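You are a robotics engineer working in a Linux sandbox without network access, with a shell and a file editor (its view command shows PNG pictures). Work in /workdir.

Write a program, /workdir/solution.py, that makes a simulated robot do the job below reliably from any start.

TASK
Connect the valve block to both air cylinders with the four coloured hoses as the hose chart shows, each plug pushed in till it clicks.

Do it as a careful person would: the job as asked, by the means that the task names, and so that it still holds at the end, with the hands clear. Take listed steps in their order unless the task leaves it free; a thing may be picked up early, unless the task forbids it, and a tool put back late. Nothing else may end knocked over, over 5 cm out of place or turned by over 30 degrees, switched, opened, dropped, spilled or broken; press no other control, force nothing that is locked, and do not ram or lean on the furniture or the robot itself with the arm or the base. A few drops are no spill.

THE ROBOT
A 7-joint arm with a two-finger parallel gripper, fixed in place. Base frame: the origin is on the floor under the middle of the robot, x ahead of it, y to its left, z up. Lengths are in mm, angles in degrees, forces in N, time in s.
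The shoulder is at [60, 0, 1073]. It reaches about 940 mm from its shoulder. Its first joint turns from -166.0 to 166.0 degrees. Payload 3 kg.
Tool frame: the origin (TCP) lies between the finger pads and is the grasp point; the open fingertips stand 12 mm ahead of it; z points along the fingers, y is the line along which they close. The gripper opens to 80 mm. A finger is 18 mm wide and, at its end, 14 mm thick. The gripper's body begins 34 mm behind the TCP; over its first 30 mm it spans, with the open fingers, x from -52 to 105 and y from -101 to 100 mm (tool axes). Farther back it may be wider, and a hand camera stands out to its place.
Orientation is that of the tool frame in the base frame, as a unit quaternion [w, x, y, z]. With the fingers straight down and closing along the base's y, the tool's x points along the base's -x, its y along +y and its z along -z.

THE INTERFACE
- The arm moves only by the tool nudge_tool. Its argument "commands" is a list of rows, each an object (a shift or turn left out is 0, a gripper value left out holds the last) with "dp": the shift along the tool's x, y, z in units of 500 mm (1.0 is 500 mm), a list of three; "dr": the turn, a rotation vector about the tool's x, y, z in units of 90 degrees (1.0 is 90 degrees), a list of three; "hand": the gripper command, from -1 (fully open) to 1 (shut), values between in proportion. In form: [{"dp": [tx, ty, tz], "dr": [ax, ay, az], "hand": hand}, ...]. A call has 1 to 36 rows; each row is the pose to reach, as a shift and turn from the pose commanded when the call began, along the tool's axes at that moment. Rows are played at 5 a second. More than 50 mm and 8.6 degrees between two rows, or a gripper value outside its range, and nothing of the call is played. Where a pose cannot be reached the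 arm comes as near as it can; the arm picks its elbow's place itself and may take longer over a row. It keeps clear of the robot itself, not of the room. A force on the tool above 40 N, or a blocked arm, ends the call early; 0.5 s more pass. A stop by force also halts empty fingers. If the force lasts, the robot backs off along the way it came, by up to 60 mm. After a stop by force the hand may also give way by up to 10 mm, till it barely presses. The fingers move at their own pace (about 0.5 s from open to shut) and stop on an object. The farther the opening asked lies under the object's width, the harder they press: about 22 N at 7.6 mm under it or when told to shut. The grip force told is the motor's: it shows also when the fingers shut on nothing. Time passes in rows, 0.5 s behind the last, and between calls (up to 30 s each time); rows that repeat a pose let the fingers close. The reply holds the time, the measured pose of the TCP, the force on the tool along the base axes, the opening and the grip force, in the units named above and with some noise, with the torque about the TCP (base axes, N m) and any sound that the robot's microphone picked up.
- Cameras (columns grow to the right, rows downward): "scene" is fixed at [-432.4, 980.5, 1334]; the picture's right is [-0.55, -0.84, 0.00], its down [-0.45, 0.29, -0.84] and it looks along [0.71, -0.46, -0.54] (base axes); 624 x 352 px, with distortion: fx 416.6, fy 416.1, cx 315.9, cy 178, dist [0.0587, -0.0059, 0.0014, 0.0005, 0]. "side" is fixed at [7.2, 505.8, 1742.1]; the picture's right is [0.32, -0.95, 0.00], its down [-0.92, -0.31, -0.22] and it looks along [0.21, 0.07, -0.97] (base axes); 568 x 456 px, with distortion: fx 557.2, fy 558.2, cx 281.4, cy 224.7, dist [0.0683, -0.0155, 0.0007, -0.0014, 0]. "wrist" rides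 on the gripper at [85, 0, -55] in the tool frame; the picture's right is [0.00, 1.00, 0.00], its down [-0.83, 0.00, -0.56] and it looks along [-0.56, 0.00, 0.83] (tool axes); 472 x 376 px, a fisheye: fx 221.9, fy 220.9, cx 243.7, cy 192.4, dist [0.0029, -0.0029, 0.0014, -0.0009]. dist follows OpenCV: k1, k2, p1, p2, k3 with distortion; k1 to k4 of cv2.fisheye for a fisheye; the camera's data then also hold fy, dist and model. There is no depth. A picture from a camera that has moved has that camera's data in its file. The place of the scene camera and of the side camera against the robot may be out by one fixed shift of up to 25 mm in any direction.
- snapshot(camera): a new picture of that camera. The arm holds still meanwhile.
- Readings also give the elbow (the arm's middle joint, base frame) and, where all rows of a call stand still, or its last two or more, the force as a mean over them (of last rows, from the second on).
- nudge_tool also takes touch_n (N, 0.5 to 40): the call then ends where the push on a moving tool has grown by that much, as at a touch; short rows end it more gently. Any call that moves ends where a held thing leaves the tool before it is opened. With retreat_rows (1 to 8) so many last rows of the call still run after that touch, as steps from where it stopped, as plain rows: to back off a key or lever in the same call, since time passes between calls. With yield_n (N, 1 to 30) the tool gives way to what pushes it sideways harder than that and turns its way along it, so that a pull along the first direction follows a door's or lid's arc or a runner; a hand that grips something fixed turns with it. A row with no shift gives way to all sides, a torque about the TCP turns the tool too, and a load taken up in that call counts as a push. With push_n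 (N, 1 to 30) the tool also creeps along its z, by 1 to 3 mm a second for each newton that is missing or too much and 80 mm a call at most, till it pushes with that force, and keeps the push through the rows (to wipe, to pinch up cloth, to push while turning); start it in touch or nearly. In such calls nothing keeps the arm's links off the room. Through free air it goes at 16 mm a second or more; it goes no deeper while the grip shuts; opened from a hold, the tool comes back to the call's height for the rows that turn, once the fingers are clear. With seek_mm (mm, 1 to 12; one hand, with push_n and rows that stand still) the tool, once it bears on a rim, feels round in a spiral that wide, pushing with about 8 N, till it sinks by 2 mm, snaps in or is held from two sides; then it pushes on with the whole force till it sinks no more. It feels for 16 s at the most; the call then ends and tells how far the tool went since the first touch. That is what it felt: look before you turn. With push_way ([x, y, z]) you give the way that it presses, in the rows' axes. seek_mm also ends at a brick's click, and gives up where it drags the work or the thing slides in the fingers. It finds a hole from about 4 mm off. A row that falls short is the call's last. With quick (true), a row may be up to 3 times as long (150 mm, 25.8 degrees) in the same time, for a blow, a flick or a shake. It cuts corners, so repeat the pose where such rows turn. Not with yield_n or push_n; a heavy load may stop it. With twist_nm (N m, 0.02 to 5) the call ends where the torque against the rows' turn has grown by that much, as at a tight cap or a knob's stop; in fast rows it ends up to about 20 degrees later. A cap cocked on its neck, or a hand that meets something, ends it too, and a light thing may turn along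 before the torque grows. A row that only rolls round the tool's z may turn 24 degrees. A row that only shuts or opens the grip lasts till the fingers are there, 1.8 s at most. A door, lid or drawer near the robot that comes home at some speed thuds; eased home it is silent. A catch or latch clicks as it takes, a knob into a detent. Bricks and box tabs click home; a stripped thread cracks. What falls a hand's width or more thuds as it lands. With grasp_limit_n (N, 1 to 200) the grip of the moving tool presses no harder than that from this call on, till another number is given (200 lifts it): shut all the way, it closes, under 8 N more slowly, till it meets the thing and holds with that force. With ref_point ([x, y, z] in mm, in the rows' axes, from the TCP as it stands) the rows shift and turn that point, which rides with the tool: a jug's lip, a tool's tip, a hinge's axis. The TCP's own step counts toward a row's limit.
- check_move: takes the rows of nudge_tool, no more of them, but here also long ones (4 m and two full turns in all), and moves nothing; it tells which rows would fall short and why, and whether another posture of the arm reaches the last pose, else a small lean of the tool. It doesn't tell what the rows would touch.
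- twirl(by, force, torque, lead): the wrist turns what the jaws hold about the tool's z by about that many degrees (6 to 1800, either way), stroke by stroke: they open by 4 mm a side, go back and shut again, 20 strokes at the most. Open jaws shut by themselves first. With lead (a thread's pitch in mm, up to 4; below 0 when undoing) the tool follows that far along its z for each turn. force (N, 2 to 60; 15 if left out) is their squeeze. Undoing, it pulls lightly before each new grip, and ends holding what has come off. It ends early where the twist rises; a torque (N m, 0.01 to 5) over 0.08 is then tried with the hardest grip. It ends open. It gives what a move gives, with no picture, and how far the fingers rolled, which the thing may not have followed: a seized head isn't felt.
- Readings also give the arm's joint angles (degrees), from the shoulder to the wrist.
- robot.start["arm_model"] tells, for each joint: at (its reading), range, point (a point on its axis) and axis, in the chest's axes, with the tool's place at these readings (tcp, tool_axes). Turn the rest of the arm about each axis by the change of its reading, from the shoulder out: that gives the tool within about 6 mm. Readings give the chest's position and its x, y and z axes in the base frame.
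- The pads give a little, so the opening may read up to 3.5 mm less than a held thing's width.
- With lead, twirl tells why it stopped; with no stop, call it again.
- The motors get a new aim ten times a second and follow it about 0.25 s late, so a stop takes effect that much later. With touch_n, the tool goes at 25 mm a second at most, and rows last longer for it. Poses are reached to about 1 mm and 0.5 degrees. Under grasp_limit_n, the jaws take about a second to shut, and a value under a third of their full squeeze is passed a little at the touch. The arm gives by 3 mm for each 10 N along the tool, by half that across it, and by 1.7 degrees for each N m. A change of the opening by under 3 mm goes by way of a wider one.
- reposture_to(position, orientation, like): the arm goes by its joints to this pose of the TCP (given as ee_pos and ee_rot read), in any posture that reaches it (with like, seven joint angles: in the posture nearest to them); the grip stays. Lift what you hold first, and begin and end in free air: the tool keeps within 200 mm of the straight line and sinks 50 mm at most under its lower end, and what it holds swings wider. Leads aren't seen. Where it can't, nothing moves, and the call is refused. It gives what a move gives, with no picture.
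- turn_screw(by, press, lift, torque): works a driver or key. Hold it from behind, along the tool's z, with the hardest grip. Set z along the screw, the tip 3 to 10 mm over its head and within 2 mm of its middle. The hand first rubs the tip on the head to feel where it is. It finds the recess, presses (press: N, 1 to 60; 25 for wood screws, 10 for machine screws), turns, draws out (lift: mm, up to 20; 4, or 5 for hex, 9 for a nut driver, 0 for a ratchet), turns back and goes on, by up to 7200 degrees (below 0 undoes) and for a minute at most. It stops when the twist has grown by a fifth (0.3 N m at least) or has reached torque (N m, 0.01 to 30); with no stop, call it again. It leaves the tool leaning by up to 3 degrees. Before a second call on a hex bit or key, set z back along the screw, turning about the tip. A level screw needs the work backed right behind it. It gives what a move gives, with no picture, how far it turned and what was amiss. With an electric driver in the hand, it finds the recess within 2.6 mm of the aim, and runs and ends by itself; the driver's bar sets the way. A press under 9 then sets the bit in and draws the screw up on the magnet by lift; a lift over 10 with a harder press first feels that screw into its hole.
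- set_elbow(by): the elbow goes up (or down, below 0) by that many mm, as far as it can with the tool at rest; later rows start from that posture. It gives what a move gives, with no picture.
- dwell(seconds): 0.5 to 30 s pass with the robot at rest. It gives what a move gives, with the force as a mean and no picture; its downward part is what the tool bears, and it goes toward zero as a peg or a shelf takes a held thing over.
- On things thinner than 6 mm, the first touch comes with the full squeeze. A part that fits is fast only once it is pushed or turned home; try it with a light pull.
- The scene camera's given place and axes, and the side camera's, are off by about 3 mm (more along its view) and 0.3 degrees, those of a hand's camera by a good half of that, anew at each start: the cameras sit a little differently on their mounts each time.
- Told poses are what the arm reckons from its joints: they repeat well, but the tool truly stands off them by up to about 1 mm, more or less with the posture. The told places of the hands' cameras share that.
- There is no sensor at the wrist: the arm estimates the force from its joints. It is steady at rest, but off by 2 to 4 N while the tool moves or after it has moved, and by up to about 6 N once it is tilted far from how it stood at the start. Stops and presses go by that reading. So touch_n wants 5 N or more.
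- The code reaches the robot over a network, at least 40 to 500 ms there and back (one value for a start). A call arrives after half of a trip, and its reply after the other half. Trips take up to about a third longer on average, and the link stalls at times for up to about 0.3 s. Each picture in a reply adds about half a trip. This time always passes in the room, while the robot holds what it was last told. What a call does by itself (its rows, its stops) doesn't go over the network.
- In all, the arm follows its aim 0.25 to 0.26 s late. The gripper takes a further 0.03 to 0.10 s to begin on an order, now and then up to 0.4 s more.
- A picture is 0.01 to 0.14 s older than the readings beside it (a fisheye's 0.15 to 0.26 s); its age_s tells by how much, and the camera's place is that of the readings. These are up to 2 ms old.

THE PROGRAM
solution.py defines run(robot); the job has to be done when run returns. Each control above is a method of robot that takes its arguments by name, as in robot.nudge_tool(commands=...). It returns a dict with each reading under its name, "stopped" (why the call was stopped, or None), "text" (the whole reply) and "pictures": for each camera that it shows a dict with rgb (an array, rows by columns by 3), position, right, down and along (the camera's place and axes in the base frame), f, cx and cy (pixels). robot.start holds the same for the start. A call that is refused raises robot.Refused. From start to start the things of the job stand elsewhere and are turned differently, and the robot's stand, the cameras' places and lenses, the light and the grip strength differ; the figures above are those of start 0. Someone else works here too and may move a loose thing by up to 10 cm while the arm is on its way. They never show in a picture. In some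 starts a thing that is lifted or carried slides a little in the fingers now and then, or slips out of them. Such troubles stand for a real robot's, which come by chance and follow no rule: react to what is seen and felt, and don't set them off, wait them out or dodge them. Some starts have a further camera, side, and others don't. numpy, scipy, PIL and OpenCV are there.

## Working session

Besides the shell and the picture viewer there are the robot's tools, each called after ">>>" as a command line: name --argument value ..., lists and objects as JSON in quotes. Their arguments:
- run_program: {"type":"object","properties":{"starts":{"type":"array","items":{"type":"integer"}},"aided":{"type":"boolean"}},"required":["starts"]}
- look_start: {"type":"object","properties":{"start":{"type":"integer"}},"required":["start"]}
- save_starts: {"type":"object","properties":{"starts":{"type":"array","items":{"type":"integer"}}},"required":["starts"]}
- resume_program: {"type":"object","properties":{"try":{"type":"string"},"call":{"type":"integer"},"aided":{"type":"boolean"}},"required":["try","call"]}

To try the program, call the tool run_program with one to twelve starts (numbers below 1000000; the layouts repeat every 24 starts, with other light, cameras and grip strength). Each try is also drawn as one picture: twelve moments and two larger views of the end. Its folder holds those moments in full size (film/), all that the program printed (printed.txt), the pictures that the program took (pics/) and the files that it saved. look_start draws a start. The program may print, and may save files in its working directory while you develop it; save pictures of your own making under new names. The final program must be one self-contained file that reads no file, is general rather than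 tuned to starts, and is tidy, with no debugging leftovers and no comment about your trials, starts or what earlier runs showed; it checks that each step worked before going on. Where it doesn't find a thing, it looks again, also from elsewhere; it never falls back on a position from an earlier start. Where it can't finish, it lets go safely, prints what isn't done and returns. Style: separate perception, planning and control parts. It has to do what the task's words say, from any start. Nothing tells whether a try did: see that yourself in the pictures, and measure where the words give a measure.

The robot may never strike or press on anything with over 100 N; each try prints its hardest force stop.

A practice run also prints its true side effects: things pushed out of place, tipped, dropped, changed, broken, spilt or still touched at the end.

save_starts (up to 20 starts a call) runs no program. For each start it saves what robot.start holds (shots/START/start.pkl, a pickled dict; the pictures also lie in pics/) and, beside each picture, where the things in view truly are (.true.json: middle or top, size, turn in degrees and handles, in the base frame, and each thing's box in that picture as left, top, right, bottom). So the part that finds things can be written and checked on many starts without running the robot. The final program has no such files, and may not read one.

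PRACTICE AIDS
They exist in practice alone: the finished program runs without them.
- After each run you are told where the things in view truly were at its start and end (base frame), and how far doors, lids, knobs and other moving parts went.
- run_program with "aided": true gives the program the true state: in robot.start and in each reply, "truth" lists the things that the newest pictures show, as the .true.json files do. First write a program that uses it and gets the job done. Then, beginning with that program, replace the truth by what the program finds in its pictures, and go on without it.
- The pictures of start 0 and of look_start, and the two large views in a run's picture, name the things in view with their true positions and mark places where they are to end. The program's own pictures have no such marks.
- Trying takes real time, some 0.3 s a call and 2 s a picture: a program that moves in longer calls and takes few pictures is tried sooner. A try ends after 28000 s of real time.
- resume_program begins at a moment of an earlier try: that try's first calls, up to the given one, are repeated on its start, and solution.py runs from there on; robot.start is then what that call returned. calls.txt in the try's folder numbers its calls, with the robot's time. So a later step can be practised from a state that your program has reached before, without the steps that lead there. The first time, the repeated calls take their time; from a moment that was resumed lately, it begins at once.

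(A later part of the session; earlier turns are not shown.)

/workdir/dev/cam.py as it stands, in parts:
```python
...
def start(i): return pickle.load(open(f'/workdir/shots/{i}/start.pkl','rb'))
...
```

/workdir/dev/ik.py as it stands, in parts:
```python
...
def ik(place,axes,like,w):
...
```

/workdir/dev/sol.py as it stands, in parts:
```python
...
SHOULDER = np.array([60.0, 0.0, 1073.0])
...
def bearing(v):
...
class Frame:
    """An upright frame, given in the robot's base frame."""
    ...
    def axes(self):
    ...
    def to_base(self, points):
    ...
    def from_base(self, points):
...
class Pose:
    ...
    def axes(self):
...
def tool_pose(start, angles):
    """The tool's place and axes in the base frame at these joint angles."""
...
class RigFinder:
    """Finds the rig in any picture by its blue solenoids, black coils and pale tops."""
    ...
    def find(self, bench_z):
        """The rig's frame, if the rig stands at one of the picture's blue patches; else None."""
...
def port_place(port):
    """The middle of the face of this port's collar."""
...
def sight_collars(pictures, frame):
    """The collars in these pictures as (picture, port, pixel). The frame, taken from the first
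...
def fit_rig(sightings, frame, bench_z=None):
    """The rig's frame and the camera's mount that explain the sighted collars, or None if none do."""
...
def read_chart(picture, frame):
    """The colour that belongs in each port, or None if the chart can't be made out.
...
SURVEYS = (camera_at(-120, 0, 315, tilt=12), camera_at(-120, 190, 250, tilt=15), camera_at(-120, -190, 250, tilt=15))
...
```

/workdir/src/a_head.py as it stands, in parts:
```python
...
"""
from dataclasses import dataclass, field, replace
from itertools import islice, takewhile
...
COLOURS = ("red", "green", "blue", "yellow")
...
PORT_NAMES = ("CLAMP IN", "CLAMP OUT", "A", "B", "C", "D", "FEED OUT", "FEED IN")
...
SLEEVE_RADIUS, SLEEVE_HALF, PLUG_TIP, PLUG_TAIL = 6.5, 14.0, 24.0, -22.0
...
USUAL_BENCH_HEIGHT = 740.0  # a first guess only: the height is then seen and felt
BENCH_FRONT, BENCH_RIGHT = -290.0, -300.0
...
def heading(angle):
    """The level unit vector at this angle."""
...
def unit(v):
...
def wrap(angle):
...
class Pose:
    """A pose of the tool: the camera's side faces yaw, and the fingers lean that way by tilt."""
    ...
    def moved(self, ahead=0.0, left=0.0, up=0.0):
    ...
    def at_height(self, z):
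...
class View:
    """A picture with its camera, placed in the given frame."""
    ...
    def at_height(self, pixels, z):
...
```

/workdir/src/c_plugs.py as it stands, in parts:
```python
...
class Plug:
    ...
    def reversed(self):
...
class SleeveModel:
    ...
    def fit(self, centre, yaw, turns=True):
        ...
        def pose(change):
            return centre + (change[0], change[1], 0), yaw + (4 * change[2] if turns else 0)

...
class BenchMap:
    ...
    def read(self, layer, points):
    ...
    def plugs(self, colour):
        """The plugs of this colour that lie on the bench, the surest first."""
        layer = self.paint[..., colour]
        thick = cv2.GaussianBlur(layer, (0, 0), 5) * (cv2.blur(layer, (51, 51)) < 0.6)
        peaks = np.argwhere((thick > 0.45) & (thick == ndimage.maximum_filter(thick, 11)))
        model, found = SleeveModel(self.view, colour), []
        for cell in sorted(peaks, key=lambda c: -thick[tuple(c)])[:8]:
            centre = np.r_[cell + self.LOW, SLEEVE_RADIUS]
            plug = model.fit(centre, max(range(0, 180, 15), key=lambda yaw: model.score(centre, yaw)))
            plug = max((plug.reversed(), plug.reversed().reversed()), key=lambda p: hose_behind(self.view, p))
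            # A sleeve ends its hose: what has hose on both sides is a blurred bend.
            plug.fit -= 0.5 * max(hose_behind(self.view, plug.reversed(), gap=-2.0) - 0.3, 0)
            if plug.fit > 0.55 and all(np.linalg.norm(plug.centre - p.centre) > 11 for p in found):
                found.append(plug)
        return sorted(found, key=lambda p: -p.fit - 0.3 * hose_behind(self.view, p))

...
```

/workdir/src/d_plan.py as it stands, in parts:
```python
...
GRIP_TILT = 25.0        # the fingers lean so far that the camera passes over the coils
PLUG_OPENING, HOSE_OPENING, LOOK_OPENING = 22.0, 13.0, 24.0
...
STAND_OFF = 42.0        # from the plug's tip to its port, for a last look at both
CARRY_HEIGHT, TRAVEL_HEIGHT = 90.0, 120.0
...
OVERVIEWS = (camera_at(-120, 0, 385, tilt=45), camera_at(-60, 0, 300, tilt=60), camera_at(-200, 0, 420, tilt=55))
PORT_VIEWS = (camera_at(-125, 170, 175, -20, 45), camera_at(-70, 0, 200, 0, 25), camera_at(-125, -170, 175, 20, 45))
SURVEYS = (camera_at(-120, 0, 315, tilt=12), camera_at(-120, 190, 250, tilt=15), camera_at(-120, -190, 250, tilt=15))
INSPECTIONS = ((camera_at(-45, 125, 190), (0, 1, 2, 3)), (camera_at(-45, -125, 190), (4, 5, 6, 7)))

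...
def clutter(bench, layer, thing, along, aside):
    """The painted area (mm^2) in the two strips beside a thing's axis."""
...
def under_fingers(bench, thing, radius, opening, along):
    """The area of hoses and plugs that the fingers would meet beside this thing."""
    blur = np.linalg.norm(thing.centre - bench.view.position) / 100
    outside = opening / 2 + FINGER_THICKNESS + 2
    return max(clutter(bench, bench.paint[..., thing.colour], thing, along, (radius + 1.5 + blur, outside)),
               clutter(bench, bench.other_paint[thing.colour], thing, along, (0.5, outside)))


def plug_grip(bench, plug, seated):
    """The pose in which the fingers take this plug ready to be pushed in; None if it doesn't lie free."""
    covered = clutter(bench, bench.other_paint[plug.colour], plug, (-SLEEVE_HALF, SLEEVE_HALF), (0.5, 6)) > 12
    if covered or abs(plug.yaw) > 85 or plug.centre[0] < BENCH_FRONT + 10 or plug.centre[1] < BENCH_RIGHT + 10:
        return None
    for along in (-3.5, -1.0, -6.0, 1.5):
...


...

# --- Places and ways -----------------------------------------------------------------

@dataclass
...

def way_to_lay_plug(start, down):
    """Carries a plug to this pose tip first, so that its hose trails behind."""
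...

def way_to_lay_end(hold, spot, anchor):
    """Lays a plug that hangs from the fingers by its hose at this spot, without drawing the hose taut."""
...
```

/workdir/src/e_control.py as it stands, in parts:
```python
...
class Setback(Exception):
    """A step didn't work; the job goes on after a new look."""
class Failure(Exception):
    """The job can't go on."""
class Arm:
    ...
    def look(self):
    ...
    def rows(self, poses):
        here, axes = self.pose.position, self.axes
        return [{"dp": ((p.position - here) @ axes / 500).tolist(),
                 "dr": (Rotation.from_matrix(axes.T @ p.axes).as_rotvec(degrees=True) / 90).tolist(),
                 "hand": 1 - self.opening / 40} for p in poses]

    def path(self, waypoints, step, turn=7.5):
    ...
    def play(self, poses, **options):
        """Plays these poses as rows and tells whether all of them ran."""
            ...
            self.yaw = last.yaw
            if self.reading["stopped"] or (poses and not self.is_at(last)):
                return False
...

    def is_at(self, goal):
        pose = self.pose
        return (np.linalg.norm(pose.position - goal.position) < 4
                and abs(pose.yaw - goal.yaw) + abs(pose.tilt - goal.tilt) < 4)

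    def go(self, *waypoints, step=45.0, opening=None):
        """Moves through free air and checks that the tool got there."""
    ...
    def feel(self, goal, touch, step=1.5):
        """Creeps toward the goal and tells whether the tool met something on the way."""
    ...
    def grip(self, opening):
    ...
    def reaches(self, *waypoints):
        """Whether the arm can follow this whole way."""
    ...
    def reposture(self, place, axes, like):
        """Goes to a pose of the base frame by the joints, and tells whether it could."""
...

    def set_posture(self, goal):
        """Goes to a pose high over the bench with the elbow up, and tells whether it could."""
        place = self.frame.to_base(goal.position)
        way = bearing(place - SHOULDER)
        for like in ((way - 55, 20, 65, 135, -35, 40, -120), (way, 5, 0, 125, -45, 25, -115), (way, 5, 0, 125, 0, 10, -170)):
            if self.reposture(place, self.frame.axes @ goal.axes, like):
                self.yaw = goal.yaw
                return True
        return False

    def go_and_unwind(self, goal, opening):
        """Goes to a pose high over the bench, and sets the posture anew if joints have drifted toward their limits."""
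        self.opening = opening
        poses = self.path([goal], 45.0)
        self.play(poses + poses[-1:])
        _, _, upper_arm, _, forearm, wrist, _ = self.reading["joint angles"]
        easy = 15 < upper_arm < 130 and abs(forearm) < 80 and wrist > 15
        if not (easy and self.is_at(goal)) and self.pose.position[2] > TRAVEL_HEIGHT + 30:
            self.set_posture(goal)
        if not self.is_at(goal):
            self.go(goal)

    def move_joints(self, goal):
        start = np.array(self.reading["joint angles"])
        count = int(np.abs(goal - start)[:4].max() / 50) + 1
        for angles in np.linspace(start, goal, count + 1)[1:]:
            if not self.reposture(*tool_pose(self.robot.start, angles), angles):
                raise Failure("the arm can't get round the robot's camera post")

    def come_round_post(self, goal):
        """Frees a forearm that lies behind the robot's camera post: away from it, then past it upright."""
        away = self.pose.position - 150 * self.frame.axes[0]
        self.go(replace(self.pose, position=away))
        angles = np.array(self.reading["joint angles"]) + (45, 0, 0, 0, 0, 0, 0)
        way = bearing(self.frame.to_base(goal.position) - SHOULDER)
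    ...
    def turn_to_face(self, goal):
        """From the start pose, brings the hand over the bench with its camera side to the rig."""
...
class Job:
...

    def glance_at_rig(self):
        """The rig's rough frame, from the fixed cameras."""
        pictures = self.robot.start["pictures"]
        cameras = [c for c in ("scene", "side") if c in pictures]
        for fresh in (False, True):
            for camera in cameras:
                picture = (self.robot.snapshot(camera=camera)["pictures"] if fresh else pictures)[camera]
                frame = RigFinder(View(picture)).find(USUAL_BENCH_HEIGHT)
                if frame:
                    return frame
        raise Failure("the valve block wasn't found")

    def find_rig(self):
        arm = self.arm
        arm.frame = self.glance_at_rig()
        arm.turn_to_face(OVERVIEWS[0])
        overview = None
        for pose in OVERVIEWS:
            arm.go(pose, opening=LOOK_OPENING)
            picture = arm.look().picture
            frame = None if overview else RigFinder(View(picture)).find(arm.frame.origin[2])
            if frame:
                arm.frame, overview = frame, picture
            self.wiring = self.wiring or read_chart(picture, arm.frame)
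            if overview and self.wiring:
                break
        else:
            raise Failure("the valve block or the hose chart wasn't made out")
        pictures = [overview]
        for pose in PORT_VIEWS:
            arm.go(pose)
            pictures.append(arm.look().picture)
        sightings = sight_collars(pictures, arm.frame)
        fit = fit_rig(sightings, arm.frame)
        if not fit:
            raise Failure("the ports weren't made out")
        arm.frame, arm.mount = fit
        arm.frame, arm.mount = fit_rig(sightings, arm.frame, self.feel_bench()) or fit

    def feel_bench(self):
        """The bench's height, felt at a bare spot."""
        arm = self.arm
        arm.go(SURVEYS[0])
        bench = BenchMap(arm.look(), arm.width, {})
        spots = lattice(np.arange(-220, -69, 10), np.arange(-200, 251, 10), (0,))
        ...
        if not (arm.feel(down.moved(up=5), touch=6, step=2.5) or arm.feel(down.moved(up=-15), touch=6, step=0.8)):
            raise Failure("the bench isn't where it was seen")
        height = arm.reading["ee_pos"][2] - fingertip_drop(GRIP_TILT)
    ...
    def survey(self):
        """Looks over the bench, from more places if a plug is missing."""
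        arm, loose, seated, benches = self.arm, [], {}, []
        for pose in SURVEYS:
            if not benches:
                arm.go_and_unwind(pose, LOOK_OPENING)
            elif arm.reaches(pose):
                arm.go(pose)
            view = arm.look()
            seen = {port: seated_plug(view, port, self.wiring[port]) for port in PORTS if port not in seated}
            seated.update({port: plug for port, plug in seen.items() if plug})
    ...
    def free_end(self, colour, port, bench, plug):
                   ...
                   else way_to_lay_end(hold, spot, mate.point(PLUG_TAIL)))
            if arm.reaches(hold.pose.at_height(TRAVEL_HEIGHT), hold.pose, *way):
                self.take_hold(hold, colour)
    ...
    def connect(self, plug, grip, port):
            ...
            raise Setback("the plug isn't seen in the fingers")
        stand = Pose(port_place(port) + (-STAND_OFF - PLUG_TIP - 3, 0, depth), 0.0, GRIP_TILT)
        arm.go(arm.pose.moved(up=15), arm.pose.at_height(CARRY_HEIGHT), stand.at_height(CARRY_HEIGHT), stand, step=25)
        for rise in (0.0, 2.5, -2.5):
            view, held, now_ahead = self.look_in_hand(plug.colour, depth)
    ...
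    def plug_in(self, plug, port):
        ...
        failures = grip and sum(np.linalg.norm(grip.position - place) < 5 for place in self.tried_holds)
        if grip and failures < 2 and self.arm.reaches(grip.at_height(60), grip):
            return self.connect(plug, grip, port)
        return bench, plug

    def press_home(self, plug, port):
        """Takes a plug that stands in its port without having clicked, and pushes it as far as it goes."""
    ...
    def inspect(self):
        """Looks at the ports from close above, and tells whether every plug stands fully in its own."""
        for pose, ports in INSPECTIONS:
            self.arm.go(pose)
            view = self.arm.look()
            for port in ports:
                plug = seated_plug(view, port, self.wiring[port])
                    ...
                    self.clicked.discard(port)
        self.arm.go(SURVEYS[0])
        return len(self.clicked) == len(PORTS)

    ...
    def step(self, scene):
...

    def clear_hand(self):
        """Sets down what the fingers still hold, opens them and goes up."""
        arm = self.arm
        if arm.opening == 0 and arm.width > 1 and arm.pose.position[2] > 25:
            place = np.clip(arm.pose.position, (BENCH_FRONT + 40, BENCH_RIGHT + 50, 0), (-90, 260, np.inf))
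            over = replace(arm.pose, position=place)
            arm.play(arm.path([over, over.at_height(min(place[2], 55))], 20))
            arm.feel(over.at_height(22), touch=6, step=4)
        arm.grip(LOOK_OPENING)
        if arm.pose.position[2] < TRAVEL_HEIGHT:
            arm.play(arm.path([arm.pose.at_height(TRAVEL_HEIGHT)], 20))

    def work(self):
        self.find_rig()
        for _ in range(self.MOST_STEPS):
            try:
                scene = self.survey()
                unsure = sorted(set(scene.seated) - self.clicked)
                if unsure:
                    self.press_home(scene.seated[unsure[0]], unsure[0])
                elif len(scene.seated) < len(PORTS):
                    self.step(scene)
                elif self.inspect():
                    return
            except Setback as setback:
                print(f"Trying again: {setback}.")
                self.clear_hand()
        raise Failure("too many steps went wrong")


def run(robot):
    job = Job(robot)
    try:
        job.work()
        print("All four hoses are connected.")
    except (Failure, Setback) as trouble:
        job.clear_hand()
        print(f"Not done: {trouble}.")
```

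```bash
cd /workdir/dev; cat > t14.py <<'P'
from ik import *
import re,glob
for run in sorted(glob.glob('/workdir/runs/02[34]_*')):
    fr=None; worst=np.zeros((2,3)); n=0
    for l in open(run+'/log.txt'):
        if l.startswith('rig'):
            m=re.match(r'rig (\[.*?\]) (\S+)',l); fr=Frame(np.array(eval(m[1])),float(m[2]))
            g=SURVEYS[0]; place=fr.to_base(g.position); way=bearing(place-SHOULDER)
            goal,_=ik(place,fr.axes@g.axes,np.array([way-90,33,90,135,-55,50,-110.]),np.array([0,1,0,0,0,0,0]))
        m=re.search(r'P\[-19\d.\d, -?\d.\d, 24\d.\d\]/-?0/12 .*q(\[.*?\])',l)
        if m and fr:
            q=np.array(eval(m[1]),float); n+=1
            P=np.array([fr.from_base(tool_pose(st,a)[0]) for a in np.linspace(q,goal,9)])-g.position
            worst=np.array([np.minimum(worst[0],P.min(0)),np.maximum(worst[1],P.max(0))])
    if fr: print(run[-11:],goal.round().astype(int),n,worst.round().astype(int).tolist())
P
python3 t14.py; grep -il "thud\|left the tool\|leaves" /workdir/runs/*/log.txt | head; grep -ih "stopped" /workdir/runs/0[12]*/log.txt | sed 's/.*stopped in row [0-9]*//' | sort | uniq -c
```

```text
023_start27 [ -68   33  108  144  -54   51 -103] 6 [[-49, -40, -138], [4, 3, 4]]
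023_start30 [ -15   33   96  135  -54   51 -109] 21 [[-44, -17, -115], [4, 9, 7]]
023_start31 [ -17   33   84  127  -52   49 -126] 18 [[-11, -7, -24], [3, 9, 5]]
023_start34 [  -7   33   80  124  -52   50 -122] 19 [[-11, -7, -24], [5, 7, 5]]
023_start35 [ -69   33  109  144  -54   51 -103] 9 [[-327, -288, -306], [5, 10, 1]]
023_start41 [  -1   33   89  130  -54   53 -105] 17 [[-18, -9, -39], [6, 9, 4]]
024_start25 [ -23   33  106  143  -54   51 -105] 22 [[-46, -20, -106], [5, 5, 27]]
024_start26 [  -1   33   89  130  -54   53 -105] 37 [[-30, -9, -74], [6, 8, 44]]
024_start27 [ -69   33  109  144  -54   51 -103] 17 [[-48, -30, -117], [4, 5, 19]]
024_start28 [  -7   33   80  123  -52   50 -122] 22 [[-7, -6, -12], [5, 7, 6]]
024_start29 [ -27   33  102  140  -54   49 -114] 21 [[-39, -8, -93], [6, 8, 13]]
024_start32 [ -27   33  102  140  -54   49 -114] 24 [[-41, -12, -95], [5, 8, 32]]
024_start35 [ -69   33  109  144  -54   51 -103] 18 [[-47, -26, -119], [6, 9, 19]]
/workdir/runs/021_start35/log.txt
/workdir/runs/022_start34/log.txt
    155 : the force on the tool changed by as much 
    105 : the force on the tool changed by as much a
      5 : the force on the tool passed its limit at 
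      2 : the force on the tool passed its limit at 40 N (the readings are from after the stop); the commanded pose is now the measured one)
      1 : the held thing left the tool; the commande
      1 : the held thing left the tool; the commanded pose is now the measured one)
```

```bash
cd /workdir && cp -r src src_v2 && python3 - <<'P'
import re
def sub(path, old, new):
    s=open(path).read()
    assert s.count(old)==1, (path, old[:60], s.count(old))
    open(path,'w').write(s.replace(old,new))
D='src/d_plan.py'; E='src/e_control.py'
sub(D,'''    blur = np.linalg.norm(thing.centre - bench.view.position) / 100
''','''    sight = thing.centre - bench.view.position
    blur = np.linalg.norm(sight) / 100 + 0.8 * radius * abs(sight @ heading(thing.yaw + 90) / sight[2])
''')
sub(D,'''    covered = clutter(bench, bench.other_paint[plug.colour], plug, (-SLEEVE_HALF, SLEEVE_HALF), (0.5, 6)) > 12
    if covered or''','''    crossed = clutter(bench, bench.other_paint[plug.colour], plug, (PLUG_TAIL - 6, PLUG_TIP), (0.5, 6)) > 12
    if crossed or''')
sub(D,'''INSPECTIONS = (''','''REST = SURVEYS[0]
INSPECTIONS = (''')
sub(D,'''# --- Places and ways -----------------------------------------------------------------
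''','''# --- Postures, places and ways -------------------------------------------------------

def postures(start, place, axes):
    """Joint angles to aim at for this pose of the base frame, the best first. With the elbow out to
    the right, the wrist stays bent one way and the joints keep off their limits all over the bench."""
    def misses(angles, shoulder_lean):
        at, turned = tool_pose(start, angles)
        return np.r_[at - place, 300 * Rotation.from_matrix(turned.T @ axes).as_rotvec(), angles[1] - shoulder_lean]

    way = bearing(place - SHOULDER)
    for lean in (33, 20):
        yield optimize.least_squares(misses, (way - 90, lean, 90, 135, -55, 50, -110), args=(lean,)).x
    yield from ((way - 55, 20, 65, 135, -35, 40, -120), (way, 5, 0, 125, -45, 25, -115), (way, 5, 0, 125, 0, 10, -170))


def is_easy(angles):
    _, shoulder, upper_arm, _, forearm, wrist, _ = angles
    return shoulder > 12 and 40 < upper_arm < 125 and abs(forearm) < 80 and wrist > 15

''')
sub(D,'''def way_to_lay_plug(start, down):''','''def way_to_port(grip, port):
    """Carries a plug from this grip on the bench to where it stands off this port."""
    depth = grip.position[2] - SLEEVE_RADIUS
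    stand = Pose(port_place(port) + (-STAND_OFF - PLUG_TIP - 3, 0, depth), 0.0, GRIP_TILT)
    return [grip.moved(up=15), grip.at_height(CARRY_HEIGHT), stand.at_height(CARRY_HEIGHT), stand]


def way_to_lay_plug(start, down):''')

sub(E,'''        here, axes = self.pose.position, self.axes
        return [{"dp": ((p.position - here) @ axes / 500).tolist(),
                 "dr": (Rotation.from_matrix(axes.T @ p.axes).as_rotvec(degrees=True) / 90).tolist(),
                 "hand": 1 - self.opening / 40} for p in poses]
''','''        """The command rows for these poses; their turns run on beyond a half turn."""
        here, axes, rows, last = self.pose.position, self.axes, [], np.zeros(3)
        for pose in poses:
            turn = Rotation.from_matrix(axes.T @ pose.axes).as_rotvec(degrees=True)
            last = min((turn, turn - 360 * unit(turn)), key=lambda t: np.linalg.norm(t - last))
            rows.append({"dp": ((pose.position - here) @ axes / 500).tolist(), "dr": (last / 90).tolist(),
                         "hand": 1 - self.opening / 40})
        return rows
''')
sub(E,'''(poses and not self.is_at(last)):''','''(poses and not self.is_at(last, within=15)):''')
sub(E,'''    def is_at(self, goal):
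        pose = self.pose
        return (np.linalg.norm(pose.position - goal.position) < 4
                and abs(pose.yaw - goal.yaw) + abs(pose.tilt - goal.tilt) < 4)
''','''    def is_at(self, goal, within=4.0):
        pose = self.pose
        return (np.linalg.norm(pose.position - goal.position) < within
                and abs(pose.yaw - goal.yaw) + abs(pose.tilt - goal.tilt) < within)
''')
s=open(E).read()
a=s.index('    def set_posture(self, goal):'); b=s.index('    def move_joints')
s=s[:a]+'''    def set_posture(self, goal):
        """Goes to a pose high over the bench in an easy posture, and tells whether it could."""
        place, axes = self.frame.to_base(goal.position), self.frame.axes @ goal.axes
        done = any(self.reposture(place, axes, like) for like in postures(self.robot.start, place, axes))
        self.yaw = goal.yaw if done else self.yaw
        return done

    def rest(self):
        """Goes to the rest pose, and sets the posture anew if joints have drifted toward their limits."""
        self.opening = LOOK_OPENING
        rise = [self.pose.at_height(TRAVEL_HEIGHT)] if self.pose.position[2] < 70 else []
        self.play(self.path(rise + [REST, REST], 45.0))
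        settled = is_easy(self.reading["joint angles"]) and self.is_at(REST)
        if not settled and self.pose.position[2] > TRAVEL_HEIGHT + 30:
            self.set_posture(REST)
        if not self.is_at(REST):
            self.go(REST)

    def get_ready_for(self, *waypoints):
        """Tells whether the arm can follow this way; if not from here, it goes to rest and tries from there."""
        if self.reaches(*waypoints):
            return True
        if self.is_at(REST):
            return False
        self.rest()
        return self.reaches(*waypoints)

    def look_from(self, pose):
        """A view from this pose, or from the rest pose if it is out of reach."""
        if self.get_ready_for(pose):
            self.go(pose, opening=LOOK_OPENING)
        return self.look()

'''+s[b:]
a=s.index('    def glance_at_rig(self):'); b=s.index('    def feel_bench')
s=s[:a]+'''    def glance_at_rig(self):
        """The rig's rough frame, from the start's pictures or from new ones with the hand raised."""
        arm, pictures = self.arm, self.robot.start["pictures"]
        for attempt in range(3):
            for camera in (c for c in ("scene", "side", "wrist") if c in pictures):
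                picture = (self.robot.snapshot(camera=camera)["pictures"] if attempt else pictures)[camera]
                frame = RigFinder(View(picture)).find(USUAL_BENCH_HEIGHT)
                if frame:
                    return frame
            arm.play(arm.path([arm.pose.moved(up=90)], 45.0))
        raise Failure("the valve block wasn't found")

    def find_rig(self):
        self.arm.frame = self.glance_at_rig()
        self.arm.turn_to_face(OVERVIEWS[0])
        for shift in ((0, 0, 0), (-15, 20, 15), (-15, -20, 15)):
            try:
                return self.measure_rig(shift)
            except Setback as setback:
                self.recover(setback)
        raise Failure("the ports and the hose chart weren't made out")

    def measure_rig(self, shift):
        """Reads the chart and finds the rig's exact frame, with the viewing poses shifted by this much."""
        arm, overview = self.arm, None
        for pose in OVERVIEWS:
            picture = arm.look_from(pose.moved(*shift)).picture
            frame = None if overview else RigFinder(View(picture)).find(arm.frame.origin[2])
            if frame:
                arm.frame, overview = frame, picture
            self.wiring = self.wiring or read_chart(picture, arm.frame)
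            if overview and self.wiring:
                break
        else:
            raise Setback("the valve block or the hose chart wasn't made out")
        pictures = [overview] + [arm.look_from(pose.moved(*shift)).picture for pose in PORT_VIEWS]
        sightings = sight_collars(pictures, arm.frame)
        fit = fit_rig(sightings, arm.frame)
        if not fit:
            raise Setback("the ports weren't made out")
        arm.frame = fit[0]
        fit = fit_rig(sightings, arm.frame, self.feel_bench())
        if not fit:
            raise Setback("the bench wasn't felt where it was seen")
        arm.frame, arm.mount = fit

'''+s[b:]
open(E,'w').write(s)
sub(E,'''        arm.go(SURVEYS[0])
        bench = BenchMap''','''        arm.rest()
        bench = BenchMap''')
sub(E,'''raise Failure("the bench isn't where it was seen")''','''raise Setback("the bench isn't where it was seen")''')
sub(E,'''        for pose in SURVEYS:
            if not benches:
                arm.go_and_unwind(pose, LOOK_OPENING)
            elif arm.reaches(pose):
                arm.go(pose)
            view = arm.look()
''','''        arm.rest()
        for pose in SURVEYS:
            view = arm.look_from(pose) if benches else arm.look()
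''')
sub(E,'''            if arm.reaches(hold.pose.at_height(TRAVEL_HEIGHT), hold.pose, *way):''','''            if arm.get_ready_for(hold.pose.at_height(TRAVEL_HEIGHT), hold.pose, *way):''')
sub(E,'''        stand = Pose(port_place(port) + (-STAND_OFF - PLUG_TIP - 3, 0, depth), 0.0, GRIP_TILT)
        arm.go(arm.pose.moved(up=15), arm.pose.at_height(CARRY_HEIGHT), stand.at_height(CARRY_HEIGHT), stand, step=25)
''','''        *way, stand = way_to_port(arm.pose, port)
        arm.go(*way, stand, step=25)
''')
sub(E,'''        if grip and failures < 2 and self.arm.reaches(grip.at_height(60), grip):
            return self.connect(plug, grip, port)
        return bench, plug
''','''        if grip and failures < 2:
            *way, stand = way_to_port(grip, port)
            if self.arm.get_ready_for(grip.at_height(60), grip, *way, stand, stand.moved(ahead=STAND_OFF + 18)):
                return self.connect(plug, grip, port)
        return bench, plug
''')
sub(E,'''            self.arm.go(pose)
            view = self.arm.look()
''','''            view = self.arm.look_from(pose)
''')
sub(E,'''        self.arm.go(SURVEYS[0])
        return len''','''        self.arm.rest()
        return len''')
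s=open(E).read()
a=s.index('    def clear_hand(self):')
s=s[:a]+'''    def clear_hand(self):
        """Sets down what the fingers still hold, opens them and goes up."""
        arm = self.arm
        if arm.opening == 0 and arm.width > 1 and arm.pose.position[2] > 25:
            *way, down = way_to_set_down(arm.pose)
            arm.play(arm.path(way, 20))
            arm.feel(down, touch=6, step=4)
        arm.grip(LOOK_OPENING)
        if arm.pose.position[2] < TRAVEL_HEIGHT:
            arm.play(arm.path([arm.pose.at_height(TRAVEL_HEIGHT)], 20))

    def recover(self, setback):
        print(f"Trying again: {setback}.")
        self.clear_hand()

    def work(self):
        self.find_rig()
        for _ in range(self.MOST_STEPS):
            try:
                scene = self.survey()
                unsure = sorted(set(scene.seated) - self.clicked)
                if unsure:
                    self.press_home(scene.seated[unsure[0]], unsure[0])
                elif len(scene.seated) < len(PORTS):
                    self.step(scene)
                elif self.inspect():
                    return
            except Setback as setback:
                self.recover(setback)
        raise Failure("too many steps went wrong")

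    def give_up(self, trouble):
        """Lets go and tells what isn't done."""
        missing = [f"{PORT_NAMES[port]} ({COLOURS[self.wiring[port]]})" if self.wiring else PORT_NAMES[port]
                   for port in PORTS if port not in self.clicked]
        print(f"Stopped because {trouble}. Not connected, or not checked: {', '.join(missing) or 'the last plug'}.")
        with suppress(Setback):
            self.clear_hand()


def run(robot):
    job = Job(robot)
    try:
        job.work()
        print("All four hoses are connected.")
    except (Failure, Setback) as trouble:
        job.give_up(trouble)
'''
open(E,'w').write(s)
sub(D,'''def way_to_lay_end(hold''','''def way_to_set_down(start):
    """Lowers whatever hangs from the fingers onto the bench, backward so that no hose buckles."""
    x, y, z = start.position
    y = np.clip(y, BENCH_RIGHT + 50, 260)
    front = np.clip(x, min(BENCH_FRONT + 10 + z, -60), -60) if z > CARRY_HEIGHT + 30 else np.clip(x, BENCH_FRONT + 40, -70)
    down = replace(start, position=np.array([max(front - z + 22, BENCH_FRONT + 10), y, 22.0]))
    return [replace(start, position=np.array([front, y, z])), down.at_height(min(z, 45)), down]


def way_to_lay_end(hold''')
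sub('src/a_head.py','from dataclasses','from contextlib import suppress\nfrom dataclasses')
sub('src/c_plugs.py','max((plug.reversed(), plug.reversed().reversed()), key=','max((plug, plug.reversed()), key=')
sub('src/c_plugs.py','return centre + (change[0], change[1], 0), yaw + (4 * change[2] if turns else 0)','return centre + (change[0], change[1], 0), wrap(yaw + (4 * change[2] if turns else 0))')
P
dev/build.sh; python3 -c "import sys; sys.path.insert(0,'dev'); import sol"; cd dev; python3 t13.py
```

```text
024_start28 17 [ -89. -244.    6.] 8 cov 0.0 own 19.0 other 0.0 True True
024_start28 17 [ -79. -194.    6.] -16 cov 0.0 own 0.0 other 0.0 True True
024_start28 19 [ -82. -246.    6.] 9 cov 0.0 own 19.0 other 0.0 True True
024_start28 19 [ -86. -190.    6.] -10 cov 0.0 own 0.0 other 0.0 True True
024_start28 36 [ -84. -244.    6.] 16 cov 0.0 own 20.0 other 0.0 True True
024_start28 36 [ -85. -197.    6.] -9 cov 0.0 own 0.0 other 0.0 True True
024_start28 36 [-94. 125.   6.] -12 cov 0.0 own 0.0 other 0.0 True True
024_start28 36 [-94.  81.   6.] -7 cov 0.0 own 0.0 other 0.0 True True
024_start28 52 [ -84. -247.    6.] 13 cov 0.0 own 31.0 other 0.0 True True
024_start28 52 [ -85. -209.    6.] -16 cov 0.0 own 0.0 other 0.0 True True
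024_start29 45 [ -88. -184.    6.] -2 cov 0.0 own 0.0 other 0.0 True True
024_start29 45 [ -76. -251.    6.] 3 cov 0.0 own 18.0 other 0.0 True True
024_start29 19 [ -78. -243.    6.] 2 cov 0.0 own 15.0 other 0.0 True True
024_start29 19 [ -84. -185.    6.] -7 cov 0.0 own 0.0 other 0.0 True True
```

>>> run_program --starts '[24,26,33,36,37,38,39,40]'

```text
start 24: the program ran to its end; ended at 444 s after 253 calls; force stops 0; side effects: none; picture: runs/025_start24/film.png
truly, at the start (base frame, mm): red air hose middle [-13.0, 614.0, 743.0]; red plug middle [-8.0, 738.0, 746.0], turned -22.0 degrees; red plug middle [70.0, 706.0, 746.0], turned -22.0 degrees; green air hose middle [110.0, 623.0, 743.0]; green plug middle [190.0, 716.0, 746.0], turned -60.0 degrees; green plug middle [232.0, 644.0, 746.0], turned -59.0 degrees; blue air hose middle [89.0, 520.0, 744.0]; blue plug middle [135.0, 643.0, 746.0], turned -37.0 degrees; blue plug middle [207.0, 561.0, 746.0], turned -50.0 degrees; yellow air hose middle [246.0, 464.0, 743.0]; yellow plug middle [325.0, 559.0, 746.0], turned -60.0 degrees; yellow plug middle [367.0, 487.0, 746.0], turned -60.0 degrees
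truly, at the end (base frame, mm): red air hose middle [277.0, 501.0, 758.0]; red plug middle [279.0, 649.0, 776.0], turned -45.0 degrees; red plug middle [425.0, 503.0, 776.0], turned -45.0 degrees; green air hose middle [255.0, 511.0, 759.0]; green plug middle [306.0, 622.0, 776.0], turned -45.0 degrees; green plug middle [368.0, 560.0, 776.0], turned -45.0 degrees; blue air hose middle [114.0, 651.0, 759.0]; blue plug middle [163.0, 765.0, 776.0], turned -46.0 degrees; blue plug middle [225.0, 702.0, 776.0], turned -45.0 degrees; yellow air hose middle [104.0, 674.0, 758.0]; yellow plug middle [106.0, 821.0, 776.0], turned -45.0 degrees; yellow plug middle [252.0, 675.0, 776.0], turned -46.0 degrees; hose chart middle [351.0, 880.0, 873.0], turned -47.0 degrees
All four hoses are connected.

start 26: the program ran to its end; ended at 615 s after 320 calls; force stops 0; side effects: none; picture: runs/025_start26/film.png
truly, at the start (base frame, mm): red air hose middle [47.0, 556.0, 743.0]; red plug middle [76.0, 676.0, 746.0], turned -34.0 degrees; red plug middle [146.0, 630.0, 746.0], turned -35.0 degrees; green air hose middle [90.0, 601.0, 744.0]; green plug middle [157.0, 719.0, 746.0], turned -43.0 degrees; green plug middle [197.0, 632.0, 746.0], turned -48.0 degrees; blue air hose middle [178.0, 526.0, 743.0]; blue plug middle [265.0, 614.0, 746.0], turned -65.0 degrees; blue plug middle [301.0, 538.0, 746.0], turned -65.0 degrees; yellow air hose middle [305.0, 369.0, 743.0]; yellow plug middle [345.0, 486.0, 746.0], turned -39.0 degrees; yellow plug middle [410.0, 433.0, 746.0], turned -39.0 degrees; teal work shirt middle [572.0, 181.0, 749.0], its own corners (two of the hem, then the upper outer ends) [[507.0, 388.0, 742.0], [498.0, 376.0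, 752.0], [682.0, 345.0, 745.0], [703.0, 348.0, 749.0]], the middle of its top edge [361.0, 186.0, 761.0], 31% lying open
truly, at the end (base frame, mm): red air hose middle [277.0, 501.0, 757.0]; red plug middle [279.0, 648.0, 776.0], turned -45.0 degrees; red plug middle [425.0, 503.0, 776.0], turned -45.0 degrees; green air hose middle [254.0, 512.0, 759.0]; green plug middle [306.0, 622.0, 776.0], turned -45.0 degrees; green plug middle [368.0, 559.0, 776.0], turned -45.0 degrees; blue air hose middle [111.0, 655.0, 759.0]; blue plug middle [163.0, 764.0, 776.0], turned -45.0 degrees; blue plug middle [225.0, 702.0, 776.0], turned -46.0 degrees; yellow air hose middle [104.0, 674.0, 757.0]; yellow plug middle [107.0, 821.0, 776.0], turned -45.0 degrees; yellow plug middle [252.0, 675.0, 776.0], turned -45.0 degrees; hose chart middle [369.0, 893.0, 873.0], turned -52.0 degrees
Trying again: the plug didn't go into A.
All four hoses are connected.

start 33: the program ran to its end; ended at 485 s after 266 calls; force stops 0; side effects: none; picture: runs/025_start33/film.png
truly, at the start (base frame, mm): red air hose middle [91.0, 625.0, 743.0]; red plug middle [148.0, 734.0, 746.0], turned -47.0 degrees; red plug middle [205.0, 673.0, 746.0], turned -47.0 degrees; green air hose middle [279.0, 575.0, 743.0]; green plug middle [284.0, 698.0, 746.0], turned -22.0 degrees; green plug middle [362.0, 666.0, 746.0], turned -22.0 degrees; blue air hose middle [343.0, 433.0, 743.0]; blue plug middle [338.0, 557.0, 746.0], turned -17.0 degrees; blue plug middle [418.0, 532.0, 746.0], turned -17.0 degrees; yellow air hose middle [455.0, 350.0, 743.0]; yellow plug middle [472.0, 473.0, 746.0], turned -28.0 degrees; yellow plug middle [546.0, 434.0, 746.0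], turned -28.0 degrees
truly, at the end (base frame, mm): red air hose middle [418.0, 501.0, 757.0]; red plug middle [421.0, 648.0, 776.0], turned -45.0 degrees; red plug middle [566.0, 503.0, 775.0], turned -45.0 degrees; green air hose middle [396.0, 512.0, 758.0]; green plug middle [448.0, 622.0, 776.0], turned -45.0 degrees; green plug middle [510.0, 559.0, 776.0], turned -45.0 degrees; blue air hose middle [256.0, 651.0, 759.0]; blue plug middle [305.0, 764.0, 776.0], turned -45.0 degrees; blue plug middle [367.0, 702.0, 776.0], turned -45.0 degrees; yellow air hose middle [245.0, 675.0, 758.0]; yellow plug middle [248.0, 821.0, 776.0], turned -45.0 degrees; yellow plug middle [393.0, 675.0, 776.0], turned -46.0 degrees; hose chart middle [607.0, 756.0, 873.0], turned -51.0 degrees
All four hoses are connected.

start 36: the program ran to its end; ended at 640 s after 373 calls; force stops 0; side effects: none; picture: runs/025_start36/film.png
truly, at the start (base frame, mm): red air hose middle [-26.0, 590.0, 742.0]; red plug middle [45.0, 690.0, 746.0], turned -55.0 degrees; red plug middle [93.0, 622.0, 746.0], turned -55.0 degrees; green air hose middle [120.0, 572.0, 743.0]; green plug middle [168.0, 688.0, 746.0], turned -45.0 degrees; green plug middle [227.0, 628.0, 746.0], turned -45.0 degrees; blue air hose middle [177.0, 467.0, 743.0]; blue plug middle [244.0, 571.0, 746.0], turned -53.0 degrees; blue plug middle [295.0, 504.0, 746.0], turned -53.0 degrees; yellow air hose middle [346.0, 314.0, 743.0]; yellow plug middle [356.0, 437.0, 746.0], turned -25.0 degrees; yellow plug middle [433.0, 402.0, 746.0], turned -25.0 degrees
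truly, at the end (base frame, mm): red air hose middle [312.0, 466.0, 758.0]; red plug middle [315.0, 613.0, 776.0], turned -45.0 degrees; red plug middle [460.0, 467.0, 776.0], turned -45.0 degrees; green air hose middle [288.0, 478.0, 762.0]; green plug middle [404.0, 524.0, 776.0], turned 135.0 degrees; green plug middle [341.0, 586.0, 776.0], turned 135.0 degrees; blue air hose middle [145.0, 622.0, 758.0]; blue plug middle [199.0, 729.0, 776.0], turned -45.0 degrees; blue plug middle [261.0, 667.0, 777.0], turned -46.0 degrees; yellow air hose middle [140.0, 638.0, 757.0]; yellow plug middle [142.0, 786.0, 776.0], turned -45.0 degrees; yellow plug middle [288.0, 640.0, 776.0], turned -45.0 degrees
Trying again: a finger came down on something.
Trying again: the plug didn't go into A.
Trying again: the plug didn't go into A.
Trying again: the plug didn't go into A.
All four hoses are connected.

start 37: the program ran to its end; ended at 434 s after 281 calls; force stops 0; side effects: none; picture: runs/025_start37/film.png
truly, at the start (base frame, mm): red air hose middle [503.0, 589.0, 743.0]; red plug middle [618.0, 634.0, 746.0], turned -89.0 degrees; red plug middle [620.0, 550.0, 746.0], turned -89.0 degrees; green air hose middle [460.0, 436.0, 743.0]; green plug middle [576.0, 479.0, 746.0], turned -90.0 degrees; green plug middle [577.0, 395.0, 746.0], turned -90.0 degrees; blue air hose middle [463.0, 307.0, 743.0]; blue plug middle [587.0, 306.0, 746.0], turned -110.0 degrees; blue plug middle [558.0, 227.0, 746.0], turned -110.0 degrees; yellow air hose middle [503.0, 96.0, 743.0]; yellow plug middle [620.0, 135.0, 746.0], turned -91.0 degrees; yellow plug middle [618.0, 51.0, 746.0], turned -91.0 degrees; teal work shirt middle [533.0,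 -226.0, 749.0], its own corners (two of the hem, then the upper outer ends) [[633.0, -34.0, 742.0], [618.0, -36.0, 752.0], [727.0, -189.0, 745.0], [743.0, -201.0, 749.0]], the middle of its top edge [387.0, -74.0, 761.0], 31% lying open
truly, at the end (base frame, mm): red air hose middle [550.0, 208.0, 758.0]; red plug middle [656.0, 311.0, 776.0], turned -90.0 degrees; red plug middle [656.0, 105.0, 776.0], turned -90.0 degrees; green air hose middle [542.0, 232.0, 759.0]; green plug middle [656.0, 273.0, 776.0], turned -90.0 degrees; green plug middle [656.0, 185.0, 776.0], turned -90.0 degrees; blue air hose middle [542.0, 432.0, 758.0]; blue plug middle [656.0, 475.0, 776.0], turned -91.0 degrees; blue plug middle [656.0, 387.0, 776.0], turned -90.0 degrees; yellow air hose middle [549.0, 453.0, 762.0]; yellow plug middle [656.0, 555.0, 776.0], turned -90.0 degrees; yellow plug middle [656.0, 349.0, 776.0], turned -90.0 degrees; hose chart middle [884.0, 317.0, 873.0], turned -80.0 degrees
Trying again: the plug slid in the fingers.
All four hoses are connected.

start 38: the program ran to its end; ended at 459 s after 282 calls; force stops 0; side effects: none; picture: runs/025_start38/film.png
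truly, at the start (base frame, mm): red air hose middle [19.0, 740.0, 743.0]; red plug middle [125.0, 803.0, 746.0], turned -79.0 degrees; red plug middle [141.0, 720.0, 746.0], turned -79.0 degrees; green air hose middle [247.0, 381.0, 744.0]; green plug middle [244.0, 502.0, 746.0], turned -16.0 degrees; green plug middle [317.0, 482.0, 746.0], turned -19.0 degrees; blue air hose middle [298.0, 435.0, 743.0]; blue plug middle [356.0, 544.0, 746.0], turned -47.0 degrees; blue plug middle [411.0, 482.0, 746.0], turned -47.0 degrees; yellow air hose middle [318.0, 305.0, 743.0]; yellow plug middle [279.0, 428.0, 747.0], turned -1.0 degrees; yellow plug middle [365.0, 414.0, 747.0], turned -3.0 degrees
truly, at the end (base frame, mm): red air hose middle [346.0, 431.0, 761.0]; red plug middle [350.0, 578.0, 776.0], turned -45.0 degrees; red plug middle [495.0, 432.0, 776.0], turned -45.0 degrees; green air hose middle [325.0, 442.0, 758.0]; green plug middle [377.0, 551.0, 776.0], turned -45.0 degrees; green plug middle [439.0, 489.0, 776.0], turned -45.0 degrees; blue air hose middle [188.0, 578.0, 759.0]; blue plug middle [234.0, 694.0, 776.0], turned -46.0 degrees; blue plug middle [296.0, 631.0, 776.0], turned -45.0 degrees; yellow air hose middle [175.0, 603.0, 757.0]; yellow plug middle [177.0, 750.0, 775.0], turned -45.0 degrees; yellow plug middle [323.0, 605.0, 776.0], turned -45.0 degrees
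Trying again: the fingers can't get at the red hose.
Trying again: a finger came down on something.
Trying again: a finger came down on something.
All four hoses are connected.

start 39: the program ran to its end; ended at 561 s after 338 calls; force stops 0; side effects: none; picture: runs/025_start39/film.png
truly, at the start (base frame, mm): red air hose middle [143.0, 587.0, 743.0]; red plug middle [149.0, 712.0, 746.0], turned -24.0 degrees; red plug middle [226.0, 678.0, 747.0], turned -22.0 degrees; green air hose middle [158.0, 571.0, 745.0]; green plug middle [271.0, 637.0, 746.0], turned -75.0 degrees; green plug middle [276.0, 525.0, 746.0], turned -92.0 degrees; blue air hose middle [345.0, 437.0, 743.0]; blue plug middle [371.0, 558.0, 746.0], turned -32.0 degrees; blue plug middle [442.0, 514.0, 746.0], turned -32.0 degrees; yellow air hose middle [338.0, 330.0, 744.0]; yellow plug middle [433.0, 409.0, 746.0], turned -65.0 degrees; yellow plug middle [460.0, 332.0, 746.0], turned -71.0 degrees; worn collet middle [0.0, 750.0, 759.0], turned -45.0 degrees
truly, at the end (base frame, mm): red air hose middle [418.0, 432.0, 758.0]; red plug middle [421.0, 578.0, 776.0], turned -45.0 degrees; red plug middle [566.0, 432.0, 776.0], turned -45.0 degrees; green air hose middle [395.0, 443.0, 758.0]; green plug middle [448.0, 551.0, 776.0], turned -45.0 degrees; green plug middle [510.0, 489.0, 776.0], turned -45.0 degrees; blue air hose middle [255.0, 582.0, 759.0]; blue plug middle [305.0, 694.0, 776.0], turned -45.0 degrees; blue plug middle [367.0, 631.0, 776.0], turned -45.0 degrees; yellow air hose middle [245.0, 603.0, 756.0]; yellow plug middle [248.0, 750.0, 775.0], turned -45.0 degrees; yellow plug middle [394.0, 604.0, 775.0], turned -45.0 degrees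; hose chart middle [531.0, 806.0, 873.0], turned -61.0 degrees
Trying again: a finger came down on something.
Trying again: a finger came down on something.
Trying again: the green hose isn't where it was.
Trying again: the green hose isn't where it was.
Trying again: a finger came down on something.
All four hoses are connected.

start 40: the program ran to its end; ended at 488 s after 303 calls; force stops 0; side effects: none; picture: runs/025_start40/film.png
truly, at the start (base frame, mm): red air hose middle [57.0, 726.0, 743.0]; red plug middle [155.0, 802.0, 746.0], turned -72.0 degrees; red plug middle [181.0, 722.0, 746.0], turned -72.0 degrees; green air hose middle [240.0, 524.0, 744.0]; green plug middle [219.0, 646.0, 746.0], turned -8.0 degrees; green plug middle [301.0, 631.0, 746.0], turned -10.0 degrees; blue air hose middle [248.0, 485.0, 743.0]; blue plug middle [351.0, 553.0, 747.0], turned -76.0 degrees; blue plug middle [371.0, 472.0, 746.0], turned -76.0 degrees; yellow air hose middle [414.0, 307.0, 743.0]; yellow plug middle [447.0, 426.0, 746.0], turned -35.0 degrees; yellow plug middle [515.0, 378.0, 746.0], turned -35.0 degrees
truly, at the end (base frame, mm): red air hose middle [383.0, 465.0, 758.0]; red plug middle [385.0, 613.0, 776.0], turned -45.0 degrees; red plug middle [531.0, 467.0, 776.0], turned -45.0 degrees; green air hose middle [358.0, 480.0, 759.0]; green plug middle [412.0, 586.0, 776.0], turned -45.0 degrees; green plug middle [474.0, 524.0, 776.0], turned -45.0 degrees; blue air hose middle [221.0, 615.0, 758.0]; blue plug middle [269.0, 729.0, 776.0], turned -45.0 degrees; blue plug middle [332.0, 667.0, 776.0], turned -45.0 degrees; yellow air hose middle [210.0, 639.0, 757.0]; yellow plug middle [213.0, 786.0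, 776.0], turned -45.0 degrees; yellow plug middle [358.0, 640.0, 776.0], turned -45.0 degrees
All four hoses are connected.
```

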